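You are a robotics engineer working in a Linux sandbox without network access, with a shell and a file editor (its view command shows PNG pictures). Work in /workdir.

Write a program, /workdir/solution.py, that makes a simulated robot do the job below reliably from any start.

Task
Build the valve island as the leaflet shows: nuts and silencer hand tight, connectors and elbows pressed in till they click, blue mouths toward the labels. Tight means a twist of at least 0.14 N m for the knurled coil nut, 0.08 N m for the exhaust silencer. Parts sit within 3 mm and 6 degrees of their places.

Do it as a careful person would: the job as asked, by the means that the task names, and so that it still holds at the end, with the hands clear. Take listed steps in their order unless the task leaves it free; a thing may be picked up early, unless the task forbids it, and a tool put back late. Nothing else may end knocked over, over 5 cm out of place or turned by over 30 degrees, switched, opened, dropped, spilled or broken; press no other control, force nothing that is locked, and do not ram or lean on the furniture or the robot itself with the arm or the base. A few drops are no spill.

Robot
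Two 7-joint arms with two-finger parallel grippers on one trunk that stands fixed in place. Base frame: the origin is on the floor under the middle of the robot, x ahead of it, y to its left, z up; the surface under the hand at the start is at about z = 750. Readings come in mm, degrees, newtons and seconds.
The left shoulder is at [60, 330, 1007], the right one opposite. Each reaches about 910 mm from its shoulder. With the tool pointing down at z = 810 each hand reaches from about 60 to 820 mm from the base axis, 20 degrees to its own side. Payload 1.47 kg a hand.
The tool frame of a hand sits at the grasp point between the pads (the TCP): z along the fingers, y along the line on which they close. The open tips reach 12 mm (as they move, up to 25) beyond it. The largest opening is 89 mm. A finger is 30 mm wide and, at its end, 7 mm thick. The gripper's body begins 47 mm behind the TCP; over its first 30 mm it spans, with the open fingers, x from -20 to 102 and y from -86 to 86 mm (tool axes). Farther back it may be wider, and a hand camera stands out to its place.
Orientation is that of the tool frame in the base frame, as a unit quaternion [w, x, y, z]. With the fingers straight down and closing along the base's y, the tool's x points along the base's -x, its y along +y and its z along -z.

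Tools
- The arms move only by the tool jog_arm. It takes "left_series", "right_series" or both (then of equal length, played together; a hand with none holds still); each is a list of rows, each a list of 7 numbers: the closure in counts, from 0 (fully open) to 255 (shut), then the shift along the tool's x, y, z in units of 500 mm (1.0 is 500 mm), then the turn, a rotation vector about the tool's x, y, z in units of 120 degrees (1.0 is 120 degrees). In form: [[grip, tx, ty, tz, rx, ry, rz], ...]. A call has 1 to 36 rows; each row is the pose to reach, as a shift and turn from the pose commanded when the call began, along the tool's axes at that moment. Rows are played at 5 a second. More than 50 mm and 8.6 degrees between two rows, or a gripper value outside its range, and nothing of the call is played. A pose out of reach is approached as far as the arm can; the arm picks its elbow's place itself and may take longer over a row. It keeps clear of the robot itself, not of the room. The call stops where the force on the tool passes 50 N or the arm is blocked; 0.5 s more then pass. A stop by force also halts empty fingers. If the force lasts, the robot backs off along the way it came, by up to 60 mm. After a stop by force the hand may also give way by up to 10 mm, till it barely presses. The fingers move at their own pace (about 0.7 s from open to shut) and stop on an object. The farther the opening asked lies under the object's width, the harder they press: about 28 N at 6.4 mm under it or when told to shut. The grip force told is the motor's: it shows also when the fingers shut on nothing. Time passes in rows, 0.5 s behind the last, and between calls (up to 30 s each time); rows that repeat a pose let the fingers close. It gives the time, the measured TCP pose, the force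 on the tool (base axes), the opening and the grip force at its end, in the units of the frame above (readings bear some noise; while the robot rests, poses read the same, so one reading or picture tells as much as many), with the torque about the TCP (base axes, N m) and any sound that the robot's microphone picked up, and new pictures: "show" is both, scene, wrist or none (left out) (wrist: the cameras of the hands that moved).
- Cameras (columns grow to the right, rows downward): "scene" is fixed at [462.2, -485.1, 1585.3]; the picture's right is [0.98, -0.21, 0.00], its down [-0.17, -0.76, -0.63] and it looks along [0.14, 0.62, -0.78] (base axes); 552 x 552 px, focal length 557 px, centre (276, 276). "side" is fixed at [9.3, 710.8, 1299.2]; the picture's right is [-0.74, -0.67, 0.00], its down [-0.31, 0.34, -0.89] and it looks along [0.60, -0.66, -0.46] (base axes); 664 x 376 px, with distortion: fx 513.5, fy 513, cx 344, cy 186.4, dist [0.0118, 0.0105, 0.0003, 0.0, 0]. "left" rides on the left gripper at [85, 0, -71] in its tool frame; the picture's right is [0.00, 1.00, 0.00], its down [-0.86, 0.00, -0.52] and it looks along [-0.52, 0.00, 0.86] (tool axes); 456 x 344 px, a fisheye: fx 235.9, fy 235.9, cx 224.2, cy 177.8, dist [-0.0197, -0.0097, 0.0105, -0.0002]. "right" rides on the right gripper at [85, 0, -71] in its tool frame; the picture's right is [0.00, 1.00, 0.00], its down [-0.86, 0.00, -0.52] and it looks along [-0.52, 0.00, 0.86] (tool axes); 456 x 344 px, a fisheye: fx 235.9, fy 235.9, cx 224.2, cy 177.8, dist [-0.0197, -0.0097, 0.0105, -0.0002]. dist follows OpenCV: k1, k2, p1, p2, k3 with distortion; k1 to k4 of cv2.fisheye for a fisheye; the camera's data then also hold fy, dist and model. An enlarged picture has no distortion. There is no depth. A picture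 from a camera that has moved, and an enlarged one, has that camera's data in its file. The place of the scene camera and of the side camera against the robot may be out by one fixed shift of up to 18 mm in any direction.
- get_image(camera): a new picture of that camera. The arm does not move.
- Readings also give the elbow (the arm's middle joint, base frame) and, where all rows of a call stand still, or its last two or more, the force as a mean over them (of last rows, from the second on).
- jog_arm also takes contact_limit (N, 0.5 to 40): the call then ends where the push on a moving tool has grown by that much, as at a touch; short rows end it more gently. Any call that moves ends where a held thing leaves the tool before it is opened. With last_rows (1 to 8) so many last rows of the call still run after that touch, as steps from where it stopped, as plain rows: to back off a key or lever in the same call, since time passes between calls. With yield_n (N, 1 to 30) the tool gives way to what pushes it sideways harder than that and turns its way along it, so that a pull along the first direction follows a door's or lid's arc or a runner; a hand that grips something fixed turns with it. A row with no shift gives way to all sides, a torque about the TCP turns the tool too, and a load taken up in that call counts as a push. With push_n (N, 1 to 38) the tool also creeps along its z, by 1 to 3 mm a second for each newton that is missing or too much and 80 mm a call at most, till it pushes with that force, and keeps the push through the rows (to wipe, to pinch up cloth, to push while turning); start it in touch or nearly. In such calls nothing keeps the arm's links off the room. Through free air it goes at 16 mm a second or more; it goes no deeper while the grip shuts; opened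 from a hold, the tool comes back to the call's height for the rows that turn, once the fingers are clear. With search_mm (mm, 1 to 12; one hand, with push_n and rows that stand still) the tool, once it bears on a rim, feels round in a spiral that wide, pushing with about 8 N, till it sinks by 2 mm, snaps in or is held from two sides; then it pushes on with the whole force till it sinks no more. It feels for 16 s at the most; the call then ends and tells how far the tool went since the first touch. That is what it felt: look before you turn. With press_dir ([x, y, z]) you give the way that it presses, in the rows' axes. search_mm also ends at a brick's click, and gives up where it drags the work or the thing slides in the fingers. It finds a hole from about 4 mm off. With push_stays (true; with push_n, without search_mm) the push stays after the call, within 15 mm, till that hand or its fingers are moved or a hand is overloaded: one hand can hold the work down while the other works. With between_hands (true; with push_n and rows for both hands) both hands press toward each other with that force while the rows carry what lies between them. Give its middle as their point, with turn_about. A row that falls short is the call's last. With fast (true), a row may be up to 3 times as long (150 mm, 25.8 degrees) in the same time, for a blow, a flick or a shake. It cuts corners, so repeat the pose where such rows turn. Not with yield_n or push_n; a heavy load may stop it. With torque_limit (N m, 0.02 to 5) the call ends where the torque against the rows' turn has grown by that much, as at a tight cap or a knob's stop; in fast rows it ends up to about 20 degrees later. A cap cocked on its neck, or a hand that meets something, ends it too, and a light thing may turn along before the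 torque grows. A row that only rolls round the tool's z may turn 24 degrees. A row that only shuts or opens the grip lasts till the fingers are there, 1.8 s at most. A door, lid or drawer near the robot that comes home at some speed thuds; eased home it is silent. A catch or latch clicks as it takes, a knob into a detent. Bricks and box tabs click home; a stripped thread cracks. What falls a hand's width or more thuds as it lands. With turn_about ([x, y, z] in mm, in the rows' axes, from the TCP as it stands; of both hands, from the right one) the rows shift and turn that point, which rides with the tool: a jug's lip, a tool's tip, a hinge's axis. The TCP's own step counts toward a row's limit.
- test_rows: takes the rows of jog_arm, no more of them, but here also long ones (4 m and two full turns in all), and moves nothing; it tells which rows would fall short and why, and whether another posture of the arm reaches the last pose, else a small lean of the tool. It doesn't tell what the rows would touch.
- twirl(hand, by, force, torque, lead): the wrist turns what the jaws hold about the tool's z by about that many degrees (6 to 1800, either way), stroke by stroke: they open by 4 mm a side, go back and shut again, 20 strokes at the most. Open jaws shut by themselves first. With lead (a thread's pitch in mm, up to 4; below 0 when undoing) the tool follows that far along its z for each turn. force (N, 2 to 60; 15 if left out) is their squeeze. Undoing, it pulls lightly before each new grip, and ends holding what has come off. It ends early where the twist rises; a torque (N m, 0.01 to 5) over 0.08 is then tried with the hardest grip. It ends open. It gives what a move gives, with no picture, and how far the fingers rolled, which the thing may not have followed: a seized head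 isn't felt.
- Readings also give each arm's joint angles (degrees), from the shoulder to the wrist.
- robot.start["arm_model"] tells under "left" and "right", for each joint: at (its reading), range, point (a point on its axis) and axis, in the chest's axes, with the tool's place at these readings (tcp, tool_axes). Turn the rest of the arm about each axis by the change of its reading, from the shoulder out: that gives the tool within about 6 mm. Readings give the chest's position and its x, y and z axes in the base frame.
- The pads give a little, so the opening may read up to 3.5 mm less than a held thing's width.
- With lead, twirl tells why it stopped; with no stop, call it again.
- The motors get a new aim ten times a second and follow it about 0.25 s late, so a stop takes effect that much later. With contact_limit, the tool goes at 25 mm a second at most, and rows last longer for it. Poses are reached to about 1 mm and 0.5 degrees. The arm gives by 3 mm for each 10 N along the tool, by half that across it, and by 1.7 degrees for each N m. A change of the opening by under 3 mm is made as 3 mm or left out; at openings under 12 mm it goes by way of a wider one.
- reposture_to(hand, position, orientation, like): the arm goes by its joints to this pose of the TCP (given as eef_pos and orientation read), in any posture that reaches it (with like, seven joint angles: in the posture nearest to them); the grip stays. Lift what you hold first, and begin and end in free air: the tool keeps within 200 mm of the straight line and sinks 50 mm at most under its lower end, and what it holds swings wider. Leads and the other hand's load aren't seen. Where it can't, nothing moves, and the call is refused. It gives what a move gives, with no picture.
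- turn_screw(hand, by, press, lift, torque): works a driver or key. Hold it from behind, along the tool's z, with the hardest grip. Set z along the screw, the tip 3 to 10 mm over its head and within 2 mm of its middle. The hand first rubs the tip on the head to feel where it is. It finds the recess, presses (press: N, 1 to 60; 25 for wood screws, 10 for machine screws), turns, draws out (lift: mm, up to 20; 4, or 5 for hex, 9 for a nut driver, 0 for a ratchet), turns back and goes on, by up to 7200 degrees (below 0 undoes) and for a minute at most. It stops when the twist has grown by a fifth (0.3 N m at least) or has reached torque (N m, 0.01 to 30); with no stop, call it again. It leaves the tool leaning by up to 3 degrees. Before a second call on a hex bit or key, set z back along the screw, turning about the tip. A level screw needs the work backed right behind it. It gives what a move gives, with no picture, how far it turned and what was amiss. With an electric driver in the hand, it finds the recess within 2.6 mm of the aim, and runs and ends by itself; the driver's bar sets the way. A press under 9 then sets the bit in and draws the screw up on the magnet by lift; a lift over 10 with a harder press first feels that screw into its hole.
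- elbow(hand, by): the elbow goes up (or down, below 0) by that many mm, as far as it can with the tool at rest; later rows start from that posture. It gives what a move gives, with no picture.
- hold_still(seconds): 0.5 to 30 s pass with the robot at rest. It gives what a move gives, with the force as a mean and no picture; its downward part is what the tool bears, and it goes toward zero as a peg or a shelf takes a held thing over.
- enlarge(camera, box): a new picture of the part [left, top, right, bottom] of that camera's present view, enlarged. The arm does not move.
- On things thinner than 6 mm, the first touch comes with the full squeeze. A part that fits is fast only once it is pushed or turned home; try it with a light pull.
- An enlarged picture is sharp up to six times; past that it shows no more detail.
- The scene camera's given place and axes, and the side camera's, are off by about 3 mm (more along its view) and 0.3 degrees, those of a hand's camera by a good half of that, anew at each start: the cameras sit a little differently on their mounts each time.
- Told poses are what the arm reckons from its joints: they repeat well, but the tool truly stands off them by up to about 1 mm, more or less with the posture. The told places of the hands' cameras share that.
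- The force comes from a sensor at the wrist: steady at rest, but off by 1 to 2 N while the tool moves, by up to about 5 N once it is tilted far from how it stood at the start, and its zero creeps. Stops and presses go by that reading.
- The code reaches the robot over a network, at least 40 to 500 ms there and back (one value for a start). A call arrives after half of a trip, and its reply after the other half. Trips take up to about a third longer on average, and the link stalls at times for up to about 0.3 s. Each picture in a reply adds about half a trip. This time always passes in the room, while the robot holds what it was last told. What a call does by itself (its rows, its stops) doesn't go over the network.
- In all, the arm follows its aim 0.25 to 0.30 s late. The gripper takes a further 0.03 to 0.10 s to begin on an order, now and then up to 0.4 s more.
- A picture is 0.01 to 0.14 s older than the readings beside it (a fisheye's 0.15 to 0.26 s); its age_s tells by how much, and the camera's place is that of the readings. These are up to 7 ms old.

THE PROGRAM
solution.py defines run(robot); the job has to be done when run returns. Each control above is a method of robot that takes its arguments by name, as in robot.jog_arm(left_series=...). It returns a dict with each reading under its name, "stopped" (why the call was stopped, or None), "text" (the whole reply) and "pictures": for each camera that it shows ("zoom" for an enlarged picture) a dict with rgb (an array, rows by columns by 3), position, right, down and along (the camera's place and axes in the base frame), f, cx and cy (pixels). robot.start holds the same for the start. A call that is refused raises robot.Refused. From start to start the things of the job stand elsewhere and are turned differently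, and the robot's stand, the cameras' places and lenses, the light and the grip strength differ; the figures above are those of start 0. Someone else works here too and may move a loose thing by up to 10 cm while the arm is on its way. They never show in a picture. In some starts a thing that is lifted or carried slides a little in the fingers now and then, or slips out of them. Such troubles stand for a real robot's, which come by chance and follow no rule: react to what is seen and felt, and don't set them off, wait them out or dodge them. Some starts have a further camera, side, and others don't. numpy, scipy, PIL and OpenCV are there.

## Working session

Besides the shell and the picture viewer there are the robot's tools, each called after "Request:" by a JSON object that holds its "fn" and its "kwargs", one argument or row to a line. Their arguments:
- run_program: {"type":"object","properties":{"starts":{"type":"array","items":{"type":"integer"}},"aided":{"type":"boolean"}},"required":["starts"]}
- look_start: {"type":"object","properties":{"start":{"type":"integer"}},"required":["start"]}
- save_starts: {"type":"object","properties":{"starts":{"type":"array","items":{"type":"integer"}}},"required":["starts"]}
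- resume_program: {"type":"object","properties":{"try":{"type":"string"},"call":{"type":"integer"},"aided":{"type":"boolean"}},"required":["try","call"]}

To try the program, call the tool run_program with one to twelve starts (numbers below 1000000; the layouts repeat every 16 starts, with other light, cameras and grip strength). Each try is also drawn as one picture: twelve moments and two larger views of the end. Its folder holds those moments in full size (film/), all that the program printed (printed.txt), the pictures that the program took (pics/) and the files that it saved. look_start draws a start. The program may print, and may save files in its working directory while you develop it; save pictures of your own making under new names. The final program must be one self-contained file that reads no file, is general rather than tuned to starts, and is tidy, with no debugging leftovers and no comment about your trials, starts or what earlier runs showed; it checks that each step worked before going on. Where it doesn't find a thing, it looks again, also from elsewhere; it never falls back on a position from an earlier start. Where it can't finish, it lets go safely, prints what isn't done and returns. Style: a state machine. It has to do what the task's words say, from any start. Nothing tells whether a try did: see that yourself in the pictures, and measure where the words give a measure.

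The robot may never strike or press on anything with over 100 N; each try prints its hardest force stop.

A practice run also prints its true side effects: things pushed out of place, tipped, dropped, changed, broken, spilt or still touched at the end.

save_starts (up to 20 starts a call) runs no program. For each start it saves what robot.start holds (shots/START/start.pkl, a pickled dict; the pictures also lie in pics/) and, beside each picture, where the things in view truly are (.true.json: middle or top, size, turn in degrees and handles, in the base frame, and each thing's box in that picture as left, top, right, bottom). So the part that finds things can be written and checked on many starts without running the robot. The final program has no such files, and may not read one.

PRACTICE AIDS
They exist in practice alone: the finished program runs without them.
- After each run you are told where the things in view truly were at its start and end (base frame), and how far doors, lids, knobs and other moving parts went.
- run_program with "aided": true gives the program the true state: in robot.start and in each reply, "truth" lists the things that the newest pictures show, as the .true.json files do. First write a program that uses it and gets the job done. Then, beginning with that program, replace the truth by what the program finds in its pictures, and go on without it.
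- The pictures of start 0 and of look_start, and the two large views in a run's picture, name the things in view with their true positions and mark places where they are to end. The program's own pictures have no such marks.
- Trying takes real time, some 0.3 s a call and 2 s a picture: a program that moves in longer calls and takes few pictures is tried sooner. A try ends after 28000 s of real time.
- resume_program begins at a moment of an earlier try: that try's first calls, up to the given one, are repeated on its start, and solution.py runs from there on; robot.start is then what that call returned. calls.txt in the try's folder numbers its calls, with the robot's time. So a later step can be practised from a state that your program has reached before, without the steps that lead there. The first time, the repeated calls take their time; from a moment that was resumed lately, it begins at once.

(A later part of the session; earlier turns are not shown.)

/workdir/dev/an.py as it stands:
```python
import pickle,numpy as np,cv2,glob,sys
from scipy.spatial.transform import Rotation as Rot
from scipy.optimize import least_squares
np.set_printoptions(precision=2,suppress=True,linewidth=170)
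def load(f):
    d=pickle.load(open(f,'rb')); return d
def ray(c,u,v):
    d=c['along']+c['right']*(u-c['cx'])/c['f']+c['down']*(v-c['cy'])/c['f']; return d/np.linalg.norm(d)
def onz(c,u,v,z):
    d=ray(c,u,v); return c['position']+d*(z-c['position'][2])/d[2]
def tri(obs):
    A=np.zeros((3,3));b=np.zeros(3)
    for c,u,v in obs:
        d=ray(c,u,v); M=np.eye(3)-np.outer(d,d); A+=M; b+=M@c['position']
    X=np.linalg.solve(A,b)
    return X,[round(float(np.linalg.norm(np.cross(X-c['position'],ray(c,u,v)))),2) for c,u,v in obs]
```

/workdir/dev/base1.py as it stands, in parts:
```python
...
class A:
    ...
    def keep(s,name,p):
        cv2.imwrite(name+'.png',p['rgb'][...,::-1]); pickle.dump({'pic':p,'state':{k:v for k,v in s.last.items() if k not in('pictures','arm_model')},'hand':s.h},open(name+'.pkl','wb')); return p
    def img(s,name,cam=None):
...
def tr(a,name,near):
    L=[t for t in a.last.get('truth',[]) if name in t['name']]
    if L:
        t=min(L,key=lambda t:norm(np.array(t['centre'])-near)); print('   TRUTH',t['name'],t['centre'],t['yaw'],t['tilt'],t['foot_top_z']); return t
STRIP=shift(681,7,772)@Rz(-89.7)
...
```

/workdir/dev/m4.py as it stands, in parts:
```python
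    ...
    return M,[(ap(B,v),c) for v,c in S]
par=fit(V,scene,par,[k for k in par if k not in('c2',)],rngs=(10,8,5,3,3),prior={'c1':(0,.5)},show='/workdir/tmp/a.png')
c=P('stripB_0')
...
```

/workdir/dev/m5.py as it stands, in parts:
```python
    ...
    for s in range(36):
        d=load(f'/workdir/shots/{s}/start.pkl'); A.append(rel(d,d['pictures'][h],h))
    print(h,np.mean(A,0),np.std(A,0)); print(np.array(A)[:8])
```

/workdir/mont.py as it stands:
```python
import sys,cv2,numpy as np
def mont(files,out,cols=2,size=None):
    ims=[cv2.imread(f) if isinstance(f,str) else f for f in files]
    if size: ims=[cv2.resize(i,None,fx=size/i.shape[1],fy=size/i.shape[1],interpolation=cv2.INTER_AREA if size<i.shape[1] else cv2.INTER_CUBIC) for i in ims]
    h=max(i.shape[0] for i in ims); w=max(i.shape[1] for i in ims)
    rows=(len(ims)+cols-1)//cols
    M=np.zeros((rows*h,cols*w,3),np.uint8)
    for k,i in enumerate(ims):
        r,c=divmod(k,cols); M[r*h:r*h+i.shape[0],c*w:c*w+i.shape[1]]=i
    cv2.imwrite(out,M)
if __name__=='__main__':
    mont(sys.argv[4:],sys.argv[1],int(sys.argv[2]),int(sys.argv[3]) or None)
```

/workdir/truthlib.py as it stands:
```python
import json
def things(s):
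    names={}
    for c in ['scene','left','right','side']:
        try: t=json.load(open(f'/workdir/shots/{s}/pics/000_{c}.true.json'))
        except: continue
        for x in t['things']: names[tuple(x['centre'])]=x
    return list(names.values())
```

Request:
{"fn": "resume_program", "kwargs": {
  "try": "011_start6",
  "call": 33,
  "aided": true
}}

```text
start 6: the program ran to its end; ended at 220 s after 35 calls; force stops 0; side effects: vi nut2 is still touched; vi coil4 is still touched; picture: runs/024_start6/film.png
truly, at the start (base frame, mm): valve coil middle [707.0, 233.0, 765.0], turned 31.0 degrees; valve coil middle [398.0, 377.0, 765.0], turned 133.0 degrees; valve coil middle [654.0, 416.0, 765.0], turned -92.0 degrees; valve coil middle [497.0, 321.0, 765.0], turned -67.0 degrees; knurled coil nut middle [396.0, 8.0, 756.0], turned 139.0 degrees; knurled coil nut middle [399.0, 180.0, 756.0], turned -107.0 degrees; knurled coil nut middle [647.0, 355.0, 756.0], turned 106.0 degrees; knurled coil nut middle [546.0, 381.0, 756.0], turned -36.0 degrees; coil connector middle [732.0, 27.0, 761.0], turned -96.0 degrees; coil connector middle [405.0, 82.0, 761.0], turned 114.0 degrees; coil connector middle [737.0, -258.0, 761.0], turned 137.0 degrees; coil connector middle [745.0, -82.0, 761.0], turned 171.0 degrees; air elbow middle [674.0, 147.0, 757.0], turned 94.0 degrees; air elbow middle [495.0, -176.0, 757.0], turned -135.0 degrees; air elbow middle [438.0, -249.0, 757.0], turned -2.0 degrees; air elbow middle [607.0, -147.0, 757.0], turned -162.0 degrees
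truly, at the end (base frame, mm): valve coil middle [707.0, 233.0, 765.0], turned 31.0 degrees; valve coil middle [398.0, 377.0, 765.0], turned 133.0 degrees; valve coil middle [654.0, 416.0, 765.0], turned -92.0 degrees; valve coil middle [577.0, 162.0, 797.0], turned -90.0 degrees; knurled coil nut middle [396.0, 8.0, 756.0], turned 139.0 degrees; knurled coil nut middle [562.0, 162.0, 818.0], turned -130.0 degrees; knurled coil nut middle [647.0, 355.0, 756.0], turned 106.0 degrees; knurled coil nut middle [546.0, 381.0, 756.0], turned -36.0 degrees; coil connector middle [732.0, 27.0, 761.0], turned -96.0 degrees; coil connector middle [405.0, 82.0, 761.0], turned 114.0 degrees; coil connector middle [737.0, -258.0, 761.0], turned 137.0 degrees; coil connector middle [745.0, -82.0, 761.0], turned 171.0 degrees; air elbow middle [674.0, 147.0, 757.0], turned 94.0 degrees; air elbow middle [495.0, -176.0, 757.0], turned -135.0 degrees; air elbow middle [438.0, -249.0, 757.0], turned -2.0 degrees; air elbow middle [607.0, -147.0, 757.0], turned -162.0 degrees
.1, 0.1, -0.1] M[-0.01, -0.04, -0.03] w20.3/28.7 J[27, 21, -9, 113, 5, 46, 125]  
roll 2 23.9 {} tool yaw 107.8 nut -104.0 M 0.07 w 20.6  
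roll 2 23.9 {} tool yaw 105.9 nut -106.0 M 0.07 w 20.6  
roll 2 23.9 {} tool yaw 104.0 nut -108.0 M 0.04 w 20.6  
roll 2 23.9 {} tool yaw 101.9 nut -110.0 M 0.12 w 20.6  
roll 2 23.9 {} tool yaw 100.0 nut -112.0 M 0.11 w 20.6  
roll 2 23.9 {} tool yaw 98.0 nut -113.0 M 0.07 w 20.6  
roll 2 23.9 {} tool yaw 95.8 nut -115.0 M 0.13 w 20.6  
roll 2 23.9 {} tool yaw 93.7 nut -116.0 M 0.14 w 20.6  
roll 2 23.9 {} tool yaw 91.9 nut -118.0 M 0.11 w 20.6  
roll 2 23.9 {} tool yaw 89.9 nut -119.0 M 0.14 w 20.6  
roll 2 23.9 {} tool yaw 88.1 nut -120.0 M 0.09 w 20.6  
roll 2 23.9 {} tool yaw 85.7 nut -120.0 M 0.15 w 20.6  
roll 2 23.9 {} tool yaw 83.7 nut -121.0 M 0.1 w 20.6  
roll 2 23.9 {} tool yaw 81.8 nut -121.0 M 0.14 w 20.6  
roll 2 23.9 {} tool yaw 79.7 nut -121.0 M 0.1 w 20.6  
roll 2 23.9 {} tool yaw 77.8 nut -121.0 M 0.09 w 20.6  
roll 12 1 {'torque_limit': 0.16} tool yaw 65.8 nut -122.0 M 0.12 w 20.6  
roll 48 4 {'torque_limit': 0.16} tool yaw 17.8 nut -124.0 M 0.08 w 20.6  
roll 60 12 {'torque_limit': 0.16} tool yaw -42.3 nut -129.0 M 0.04 w 20.6  
roll 60 23.9 {'torque_limit': 0.16} tool yaw -55.3 nut -129.0 M -0.06 w 20.6 stopped in row 2 (left hand):  
roll 60 23.9 {'torque_limit': 0.2} tool yaw -76.8 nut -130.0 M -0.07 w 20.6 stopped in row 2 (left hand):  
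roll 60 23.9 {'torque_limit': 0.25} tool yaw -136.5 nut -131.0 M 0.07 w 20.6  
grip       t206.9 p[563.1 162.  837.2] e[0.6 0.1 0.1][0.2  0.16 0.3 ] F[-0.1, -0.1, -0.4] M[0.01, 0.0, -0.01] w29.7/0.0 J[-8, 23, 28, 112, -14, 48, -108]  
line       t207.9 p[563.1 162.  837.2] e[0.6 0.1 0.1][0.2  0.16 0.3 ] F[-0.1, -0.2, -0.5] M[0.02, 0.0, -0.01] w29.7/0.1 J[-8, 23, 28, 112, -14, 48, -108]  
roll -100 23.9 {} tool yaw -36.4 nut -131.0 M 0.0 w 29.7  
grip       t210.9 p[562.5 161.5 837.2] e[ 0.  -0.4  0.1][-0.1   0.09  0.4 ] F[-0.2, -0.5, -0.3] M[-0.04, -0.02, 0.07] w20.6/27.8 J[7, 21, 12, 113, -6, 46, -14]  
roll -6 1 {'torque_limit': 0.05} tool yaw -36.0 nut -131.0 M 0.15 w 20.6 stopped in row 3 (left hand):  
roll -6 1 {'torque_limit': 0.08} tool yaw -35.6 nut -131.0 M 0.09 w 20.6 stopped in row 3 (left hand):  
roll -6 1 {'torque_limit': 0.12} tool yaw -34.7 nut -131.0 M 0.15 w 20.6 stopped in row 3 (left hand):  
roll -6 1 {'torque_limit': 0.16} tool yaw -29.3 nut -131.0 M -0.01 w 20.3  
roll -6 1 {'torque_limit': 0.2} tool yaw -23.5 nut -130.0 M -0.13 w 20.6
```

```bash
cd /workdir/runs; cut -c1-150 024_start6/printed.txt | head -30
```

```text
roll -290 23.9 {} tool yaw 109.8 nut -103.0 M 0.0 w 31.5  
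line       t178.1 p[562.9 161.5 837.9] e[0.9 0.  0. ][ 0.05  0.01 -0.28] F[-0.4, 0.0, -0.2] M[-0.01, -0.05, 0.0] w31.5/0.1 J[27, 21, -9, 113, 5, 46, 1
grip       t179.5 p[562.6 161.5 837.7] e[ 0.6  0.  -0.2][ 0.05  0.01 -0.28] F[-0.1, 0.1, -0.1] M[-0.01, -0.04, -0.03] w20.3/28.7 J[27, 21, -9, 113, 5,
roll 2 23.9 {} tool yaw 107.8 nut -104.0 M 0.07 w 20.6  
roll 2 23.9 {} tool yaw 105.9 nut -106.0 M 0.07 w 20.6  
roll 2 23.9 {} tool yaw 104.0 nut -108.0 M 0.04 w 20.6  
roll 2 23.9 {} tool yaw 101.9 nut -110.0 M 0.12 w 20.6  
roll 2 23.9 {} tool yaw 100.0 nut -112.0 M 0.11 w 20.6  
roll 2 23.9 {} tool yaw 98.0 nut -113.0 M 0.07 w 20.6  
roll 2 23.9 {} tool yaw 95.8 nut -115.0 M 0.13 w 20.6  
roll 2 23.9 {} tool yaw 93.7 nut -116.0 M 0.14 w 20.6  
roll 2 23.9 {} tool yaw 91.9 nut -118.0 M 0.11 w 20.6  
roll 2 23.9 {} tool yaw 89.9 nut -119.0 M 0.14 w 20.6  
roll 2 23.9 {} tool yaw 88.1 nut -120.0 M 0.09 w 20.6  
roll 2 23.9 {} tool yaw 85.7 nut -120.0 M 0.15 w 20.6  
roll 2 23.9 {} tool yaw 83.7 nut -121.0 M 0.1 w 20.6  
roll 2 23.9 {} tool yaw 81.8 nut -121.0 M 0.14 w 20.6  
roll 2 23.9 {} tool yaw 79.7 nut -121.0 M 0.1 w 20.6  
roll 2 23.9 {} tool yaw 77.8 nut -121.0 M 0.09 w 20.6  
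roll 12 1 {'torque_limit': 0.16} tool yaw 65.8 nut -122.0 M 0.12 w 20.6  
roll 48 4 {'torque_limit': 0.16} tool yaw 17.8 nut -124.0 M 0.08 w 20.6  
roll 60 12 {'torque_limit': 0.16} tool yaw -42.3 nut -129.0 M 0.04 w 20.6  
roll 60 23.9 {'torque_limit': 0.16} tool yaw -55.3 nut -129.0 M -0.06 w 20.6 stopped in row 2 (left hand):  
roll 60 23.9 {'torque_limit': 0.2} tool yaw -76.8 nut -130.0 M -0.07 w 20.6 stopped in row 2 (left hand):  
roll 60 23.9 {'torque_limit': 0.25} tool yaw -136.5 nut -131.0 M 0.07 w 20.6  
grip       t206.9 p[563.1 162.  837.2] e[0.6 0.1 0.1][0.2  0.16 0.3 ] F[-0.1, -0.1, -0.4] M[0.01, 0.0, -0.01] w29.7/0.0 J[-8, 23, 28, 112, -14, 48, -1
line       t207.9 p[563.1 162.  837.2] e[0.6 0.1 0.1][0.2  0.16 0.3 ] F[-0.1, -0.2, -0.5] M[0.02, 0.0, -0.01] w29.7/0.1 J[-8, 23, 28, 112, -14, 48, -1
roll -100 23.9 {} tool yaw -36.4 nut -131.0 M 0.0 w 29.7  
grip       t210.9 p[562.5 161.5 837.2] e[ 0.  -0.4  0.1][-0.1   0.09  0.4 ] F[-0.2, -0.5, -0.3] M[-0.04, -0.02, 0.07] w20.6/27.8 J[7, 21, 12, 113, -6,
roll -6 1 {'torque_limit': 0.05} tool yaw -36.0 nut -131.0 M 0.15 w 20.6 stopped in row 3 (left hand):  
```

```bash
cd /workdir && python3 - <<'EOF'
import sys; sys.path.insert(0,'dev')
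from an import *
from truthlib import things
from mont import mont
for s in (0,16,32,1,17,33):
    t=sorted(things(s),key=lambda t:(t['name'],t['centre'][1])); print(s,[(x['centre'],x['yaw']) for x in t[-2:]])
print({tuple(x['foot_top_z']) for s in range(36) for x in things(s)})
ims=[]
for s in range(16):
    c=load(f'shots/{s}/start.pkl')['pictures']['scene']
    ys,xs=np.meshgrid(np.arange(600,-600,-2.5),np.arange(1000,150,-2.5))
    P=np.stack([xs,ys,np.full_like(xs,760)],-1)-c['position']; z=P@c['along']
    u=c['cx']+c['f']*(P@c['right'])/z; v=c['cy']+c.get('fy',c['f'])*(P@c['down'])/z
    im=cv2.remap(c['rgb'][...,::-1].copy(),u.astype('f4'),v.astype('f4'),cv2.INTER_LINEAR); cv2.putText(im,str(s),(5,25),0,.9,(0,255,255),2); ims.append(im)
mont(ims,'tmp/a.png',4)
EOF
```

```text
0 [([426.0, 273.0, 765.0], 159.0), ([671.0, 461.0, 765.0], 94.0)]
16 [([426.0, 273.0, 765.0], 159.0), ([671.0, 461.0, 765.0], 94.0)]
32 [([426.0, 273.0, 765.0], 159.0), ([671.0, 461.0, 765.0], 94.0)]
1 [([565.0, 200.0, 765.0], 102.0), ([629.0, 286.0, 765.0], 139.0)]
17 [([565.0, 200.0, 765.0], 102.0), ([629.0, 286.0, 765.0], 139.0)]
33 [([565.0, 200.0, 765.0], 102.0), ([629.0, 286.0, 765.0], 139.0)]
{(750.0, 772.0), (748.0, 771.0), (749.0, 769.0), (750.0, 780.0), (750.0, 764.0), (756.0, 796.0), (749.0, 768.0), (750.0, 763.0)}
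```

View /workdir/tmp/a.png

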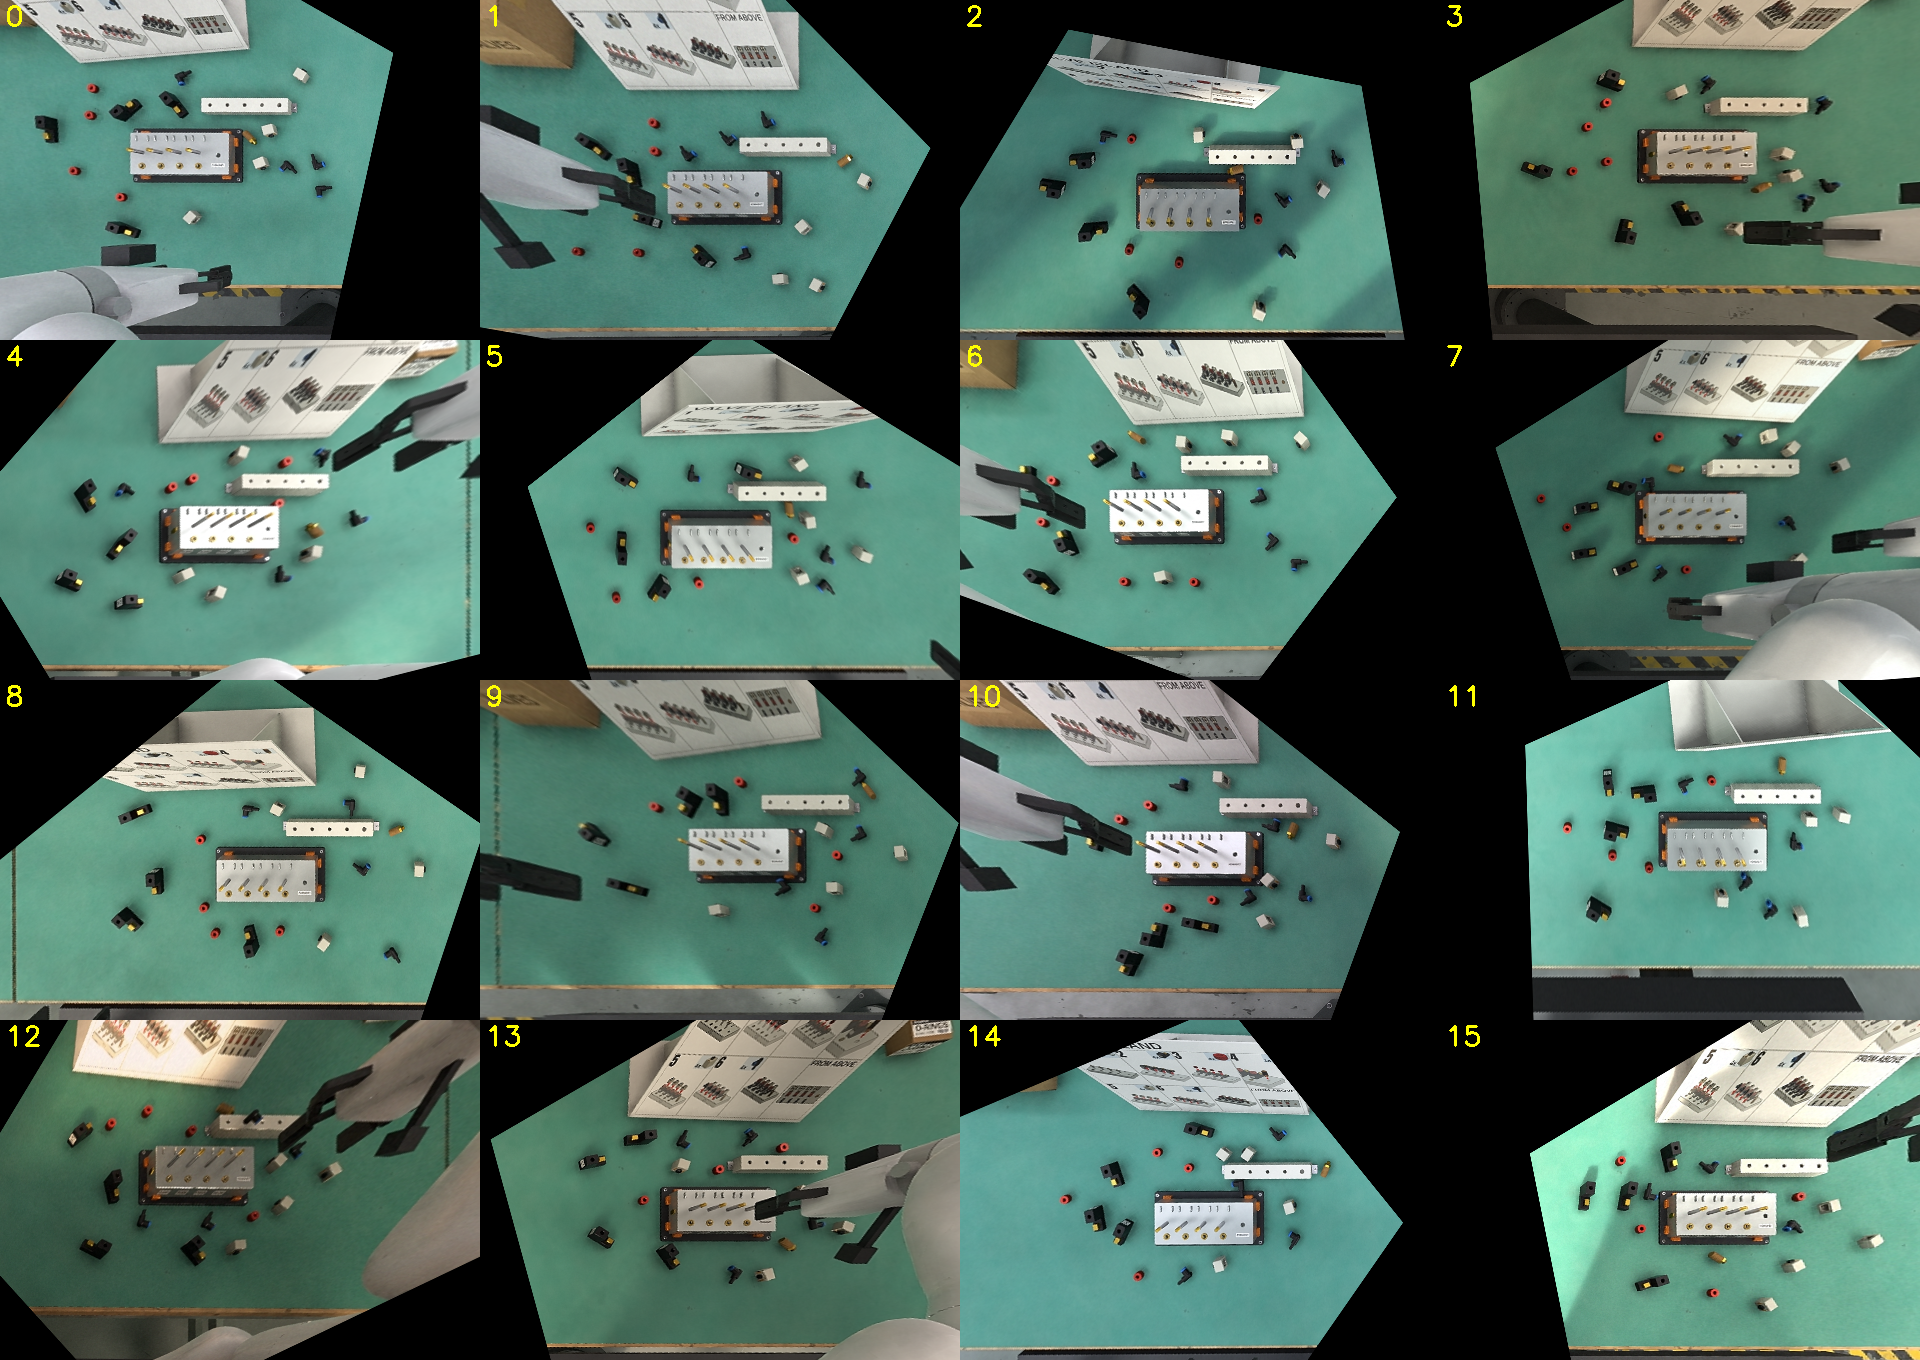

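```bash
cd /workdir; ls; ls src dev; cat src/a_geo.py; cat dev/base1.py
```

```text
dev
mont.py
pics
runs
shots
solution.py
src
start0
tmp
truthlib.py
dev:
an.py
base0.py
base1.py
e1.py
e10.py
e11.py
e12.py
e2.py
e3.py
e4.py
e5.py
e6.py
e7.py
e8.py
e9.py
k1.py
m1.py
m2.py
m3.py
m4.py
m5.py
met.py

src:
a_geo.py
import cv2
import numpy as np
from scipy.spatial.transform import Rotation

# ---------------------------------------------------------------- frames (mm, degrees)

X, Y, Z = np.eye(3)


def shift(x=0.0, y=0.0, z=0.0):
    frame = np.eye(4)
    frame[:3, 3] = x, y, z
    return frame


def turn(vector):
    frame = np.eye(4)
    frame[:3, :3] = cv2.Rodrigues(np.radians(np.asarray(vector, float)))[0]
    return frame


def turn_vector(frame):
    return Rotation.from_matrix(frame[..., :3, :3]).as_rotvec(degrees=True)


def inv(frame):
    return np.linalg.inv(frame)


def carry(frame, points):
    """The points, given in the frame, in the frame's parent."""
    return np.asarray(points) @ np.swapaxes(frame[..., :3, :3], -1, -2) + frame[..., None, :3, 3].squeeze(
        -2) if np.ndim(points) == 1 else np.asarray(points) @ np.swapaxes(frame[..., :3, :3], -1, -2) + frame[..., None, :3, 3]


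def norm(vectors):
    return np.linalg.norm(vectors, axis=-1)


DOWN = turn(180 * Y)


class Kinematics:
    """Forward and inverse kinematics of one arm, for many postures at once."""

    def __init__(self, start, hand):
        model = start["arm_model"][hand]
        chest = shift(*start["chest position"])
        chest[:3, :3] = np.array(start["chest axes"]).T
        self.at = np.array(model["at"])
        self.low, self.high = np.array(model["range"]).T
        self.points = carry(chest, np.array(model["point"]))
        self.axes = np.array(model["axis"]) @ chest[:3, :3].T
        self.axes /= norm(self.axes)[:, None]
        tool = shift(*model["tcp"])
        tool[:3, :3] = Rotation.from_matrix(np.array(model["tool_axes"]).T).as_matrix()
        self.tool = chest @ tool
        twist = np.zeros((7, 4, 4))
        twist[:, :3, :3] = np.cross(self.axes[:, None], -np.eye(3))
        twist[:, :3, 3] = np.cross(self.points, self.axes)
        self.twist, self.twist2 = twist, twist @ twist

    def forward(self, joints):
        """Tool frames, and the points and axes of the seven joints."""
        angle = np.radians(np.atleast_2d(joints) - self.at)[..., None, None]
        links = np.eye(4) + np.sin(angle) * self.twist + (1 - np.cos(angle)) * self.twist2
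        for k in range(1, 7):
            links[:, k] = links[:, k - 1] @ links[:, k]
        axes = (links[..., :3, :3] @ self.axes[..., None])[..., 0]
        points = (links[..., :3, :3] @ self.points[..., None])[..., 0] + links[..., :3, 3]
        return links[:, 6] @ self.tool, points, axes

    def inverse(self, targets, seeds, steps=30, settle=0.3):
        """Postures for the tool frames, drawn toward an upright elbow, and whether each gets there."""
        joints = np.array(seeds, float)
        for step in range(steps + 1):
            tool, points, axes = self.forward(joints)
            error = np.c_[(targets[:, :3, 3] - tool[:, :3, 3]) / 300,
                          np.radians(turn_vector(targets @ np.swapaxes(tool, 1, 2) * 0 + targets[:, :4, :4] @ inv(tool)))]
            if step == steps:
                break
            jacobian = np.concatenate([np.cross(axes, tool[:, None, :3, 3] - points) / 300, axes], 2)
            rows = np.swapaxes(jacobian, 1, 2)
            wish = np.zeros_like(joints)
            if step < steps - 6:
                wish[:, 2] = -settle * np.radians(joints[:, 2])
            rest = error - (rows @ wish[..., None])[..., 0]
            move = wish + (jacobian @ np.linalg.solve(rows @ jacobian + 1e-3 * np.eye(6), rest[..., None]))[..., 0]
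            move *= np.minimum(1, 0.5 / (abs(move).max(1, keepdims=True) + 1e-9))
            joints += np.degrees(move)
            joints[:, [0, 2, 4, 6]] = (joints[:, [0, 2, 4, 6]] + 180) % 360 - 180
        return joints, norm(error) < 1e-3
import pickle
np.set_printoptions(precision=2,suppress=True,linewidth=170)
def Rz(a): return turn(a*Z)
def Ry(a): return turn(a*Y)
def Rx(a): return turn(a*X)
def quat(T):
    q=Rotation.from_matrix(T[:3,:3]).as_quat(); return [float(q[3]),float(q[0]),float(q[1]),float(q[2])]
def proj(c,P):
    d=np.asarray(P,float)-c['position']; x,y,z=d@c['right'],d@c['down'],d@c['along']
    if c.get('model')=='fisheye':
        r=np.hypot(x,y)+1e-9; t=np.arctan2(r,z); k=c['dist']; td=t*(1+k[0]*t**2+k[1]*t**4+k[2]*t**6+k[3]*t**8)
        return np.stack([c['cx']+c['f']*td*x/r,c['cy']+c['f']*td*y/r],-1)
    return np.stack([c['cx']+c['f']*x/z,c['cy']+c.get('fy',c['f'])*y/z],-1)
def counts(w): return float(np.clip(255*(1-w/88.9),0,255))
class A:
    def __init__(s,robot,h,g=0):
        s.r=robot; s.h=h; s.last=dict(robot.start); s.g=g; s.cmd=s.meas()
        st=pickle.load(open('/workdir/shots/6/start.pkl','rb')); s.st=st
        s.k=Kinematics(robot.start if 'arm_model' in robot.start else st,h)
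    def meas(s):
        q=s.last[s.h+'_orientation']; T=shift(*s.last[s.h+'_eef_pos']); T[:3,:3]=Rotation.from_quat([*q[1:],q[0]]).as_matrix(); return T
    def call(s,name,label='',**k):
        r=getattr(s.r,name)(**k); s.last.update(r); h=s.h
        t=[l for l in r['text'].split('\n') if not l.startswith(('left','right','chest','time','truth','stopped'))]
        if name not in('enlarge','get_image'):
            e=s.meas()@inv(s.cmd)
            print(f"{label or name:10s} t{r['time']:.1f} p{s.meas()[:3,3]} e{s.meas()[:3,3]-s.cmd[:3,3]}{turn_vector(e)} F{r[h+'_force']} M{r[h+'_wrist_torque']} w{r[h+'_gripper_width']}/{r[h+'_gripper_force']} J{np.round(r[h+'_joint angles']).astype(int).tolist()}",(r['stopped'] or '')[:60],t or '')
        return r
    def ik(s,T):
        seeds=np.array([[a,0,0,100,b,70,c] for a in(0,40) for b in(-40,40) for c in(-120,0,120)],float)
        q,ok=s.k.inverse(np.repeat(T[None],len(seeds),0),seeds)
        ok&=((q>s.k.low+3)&(q<s.k.high-3)).all(1)
        q=q[ok]; cur=np.array(s.last[s.h+'_joint angles'])
        return q[np.argmin(abs(q-cur).sum(1))]
    def go(s,T,like=None):
        like=s.ik(T) if like is None else np.array(like,float); s.cmd=T
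        q0=np.array(s.last[s.h+'_joint angles']); n=int(abs(like-q0).max()//150)+1
        for i in range(1,n):
            q=q0+(like-q0)*i/n; M=s.k.forward(q)[0][0]
            s.r.reposture_to(hand=s.h,position=M[:3,3].tolist(),orientation=quat(M),like=q.tolist())
        return s.call('reposture_to','go',hand=s.h,position=T[:3,3].tolist(),orientation=quat(T),like=[float(x) for x in like])
    def line(s,T,w=None,step=40,hold=1,label='line',**k):
        if w is not None: s.g=counts(w)
        D=inv(s.cmd)@T; d=D[:3,3]; rv=turn_vector(D); n=max(1,int(np.ceil(max(norm(d)/step,norm(rv)/8))))
        rows=[[s.g,*(d*i/n/500),*(rv*i/n/120)] for i in range(1,n+1)]; rows+=[rows[-1]]*hold
        s.cmd=T; r=s.call('jog_arm',label,**{s.h+'_series':np.array(rows[:36],float).tolist()},**k)
        if r['stopped'] or 'push_n' in k: s.cmd=s.meas()
        return r
    def up(s,d,**k): return s.line(shift(z=d)@s.cmd,**k)
    def grip(s,w,hold=1): return s.line(s.cmd,w,hold=hold,label='grip')
    def keep(s,name,p):
        cv2.imwrite(name+'.png',p['rgb'][...,::-1]); pickle.dump({'pic':p,'state':{k:v for k,v in s.last.items() if k not in('pictures','arm_model')},'hand':s.h},open(name+'.pkl','wb')); return p
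    def img(s,name,cam=None):
        cam=cam or s.h; return s.keep(name,s.r.get_image(camera=cam)['pictures'][cam])
    def zoom(s,P,half,name,cam=None):
        cam=cam or s.h; ref=s.st['pictures'][cam]
        if cam==s.h:
            T=s.meas(); R=T[:3,:3]; c=dict(ref,position=T[:3,3]+R@[85,0,-70.2],right=R@[0,1,0],down=R@[-.856,0,-.517],along=R@[-.517,0,.856])
        else: c=ref
        u,v=proj(c,P); half=min(170,c['f']*half/norm(c['position']-P)); H,W=ref['rgb'].shape[:2]; u=np.clip(u,half,W-half); v=np.clip(v,half,H-half)
        return s.keep(name,s.r.enlarge(camera=cam,box=[int(u-half),int(v-half),int(u+half),int(v+half)])['pictures']['zoom'])
    def hand(s,name,half=45): return s.zoom(carry(s.meas(),np.array([0,0,20.])),half,name)
    def truth(s,name,near):
        t=[x for x in s.last.get('truth',[]) if name in x['name']] if isinstance(s.last.get('truth'),list) else s.last.get('truth')
        return t
def tip(w): return 12+np.sqrt(55**2-(w/2-9)**2)-42.04
MAN=shift(562.4,161.5,782)@Rz(-90.1)
def station(i): return MAN@shift(45*i)
def vg(part,w,tipz,flip=0,y=0):
    """vertical grasp closing across part x; flip 0: camera on the part's -y side"""
    return part@shift(0,y,tipz+tip(w))@Rz(90+180*flip)@DOWN
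def lying(p,heading,up):
    """part frame with z toward heading, x up*vertical"""
    z=np.array([np.cos(np.radians(heading)),np.sin(np.radians(heading)),0]); x=up*Z; T=shift(*p); T[:3,:3]=np.c_[x,np.cross(z,x),z]; return T
def tg(w,ymid,up,t,zc,half,camdown,gap=1.5):
    """tilted grasp in the part frame: low corner at z=zc, gap over the table (part half-thickness half)"""
    c,s=np.cos(np.radians(t)),np.sin(np.radians(t)); U=up*X
    z=-(c*U+s*Z); low=c*Z-s*U
    corner=U*(-half+gap-4*(c+s-1))+zc*Z+ymid*Y
    x=low if camdown else -low
    T=shift(*(corner-16*low-tip(w)*z)); T[:3,:3]=np.c_[x,np.cross(z,x),z]; return T
def tr(a,name,near):
    L=[t for t in a.last.get('truth',[]) if name in t['name']]
    if L:
        t=min(L,key=lambda t:norm(np.array(t['centre'])-near)); print('   TRUTH',t['name'],t['centre'],t['yaw'],t['tilt'],t['foot_top_z']); return t
STRIP=shift(681,7,772)@Rz(-89.7)
def best(a,Ts):
    cur=np.array(a.last[a.h+'_joint angles']); Ts=np.array(Ts)
    seeds=np.array([[j,10,0,110,b,60,c] for j in(20,) for b in(-50,50) for c in(-120,0,120)],float)
    q,ok=a.k.inverse(np.repeat(Ts,len(seeds),0),np.tile(seeds,(len(Ts),1)))
    ok&=((q>a.k.low+10)&(q<a.k.high-10)).all(1)&(q[:,3]<152)&(q[:,3]>35)&(abs(q[:,2])<25)&(q[:,5]>20)
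    c=np.where(ok,abs(q-cur).sum(1),1e9); i=np.argmin(c); print('best',i//len(seeds),q[i],c[i]); return i//len(seeds),q[i]
```

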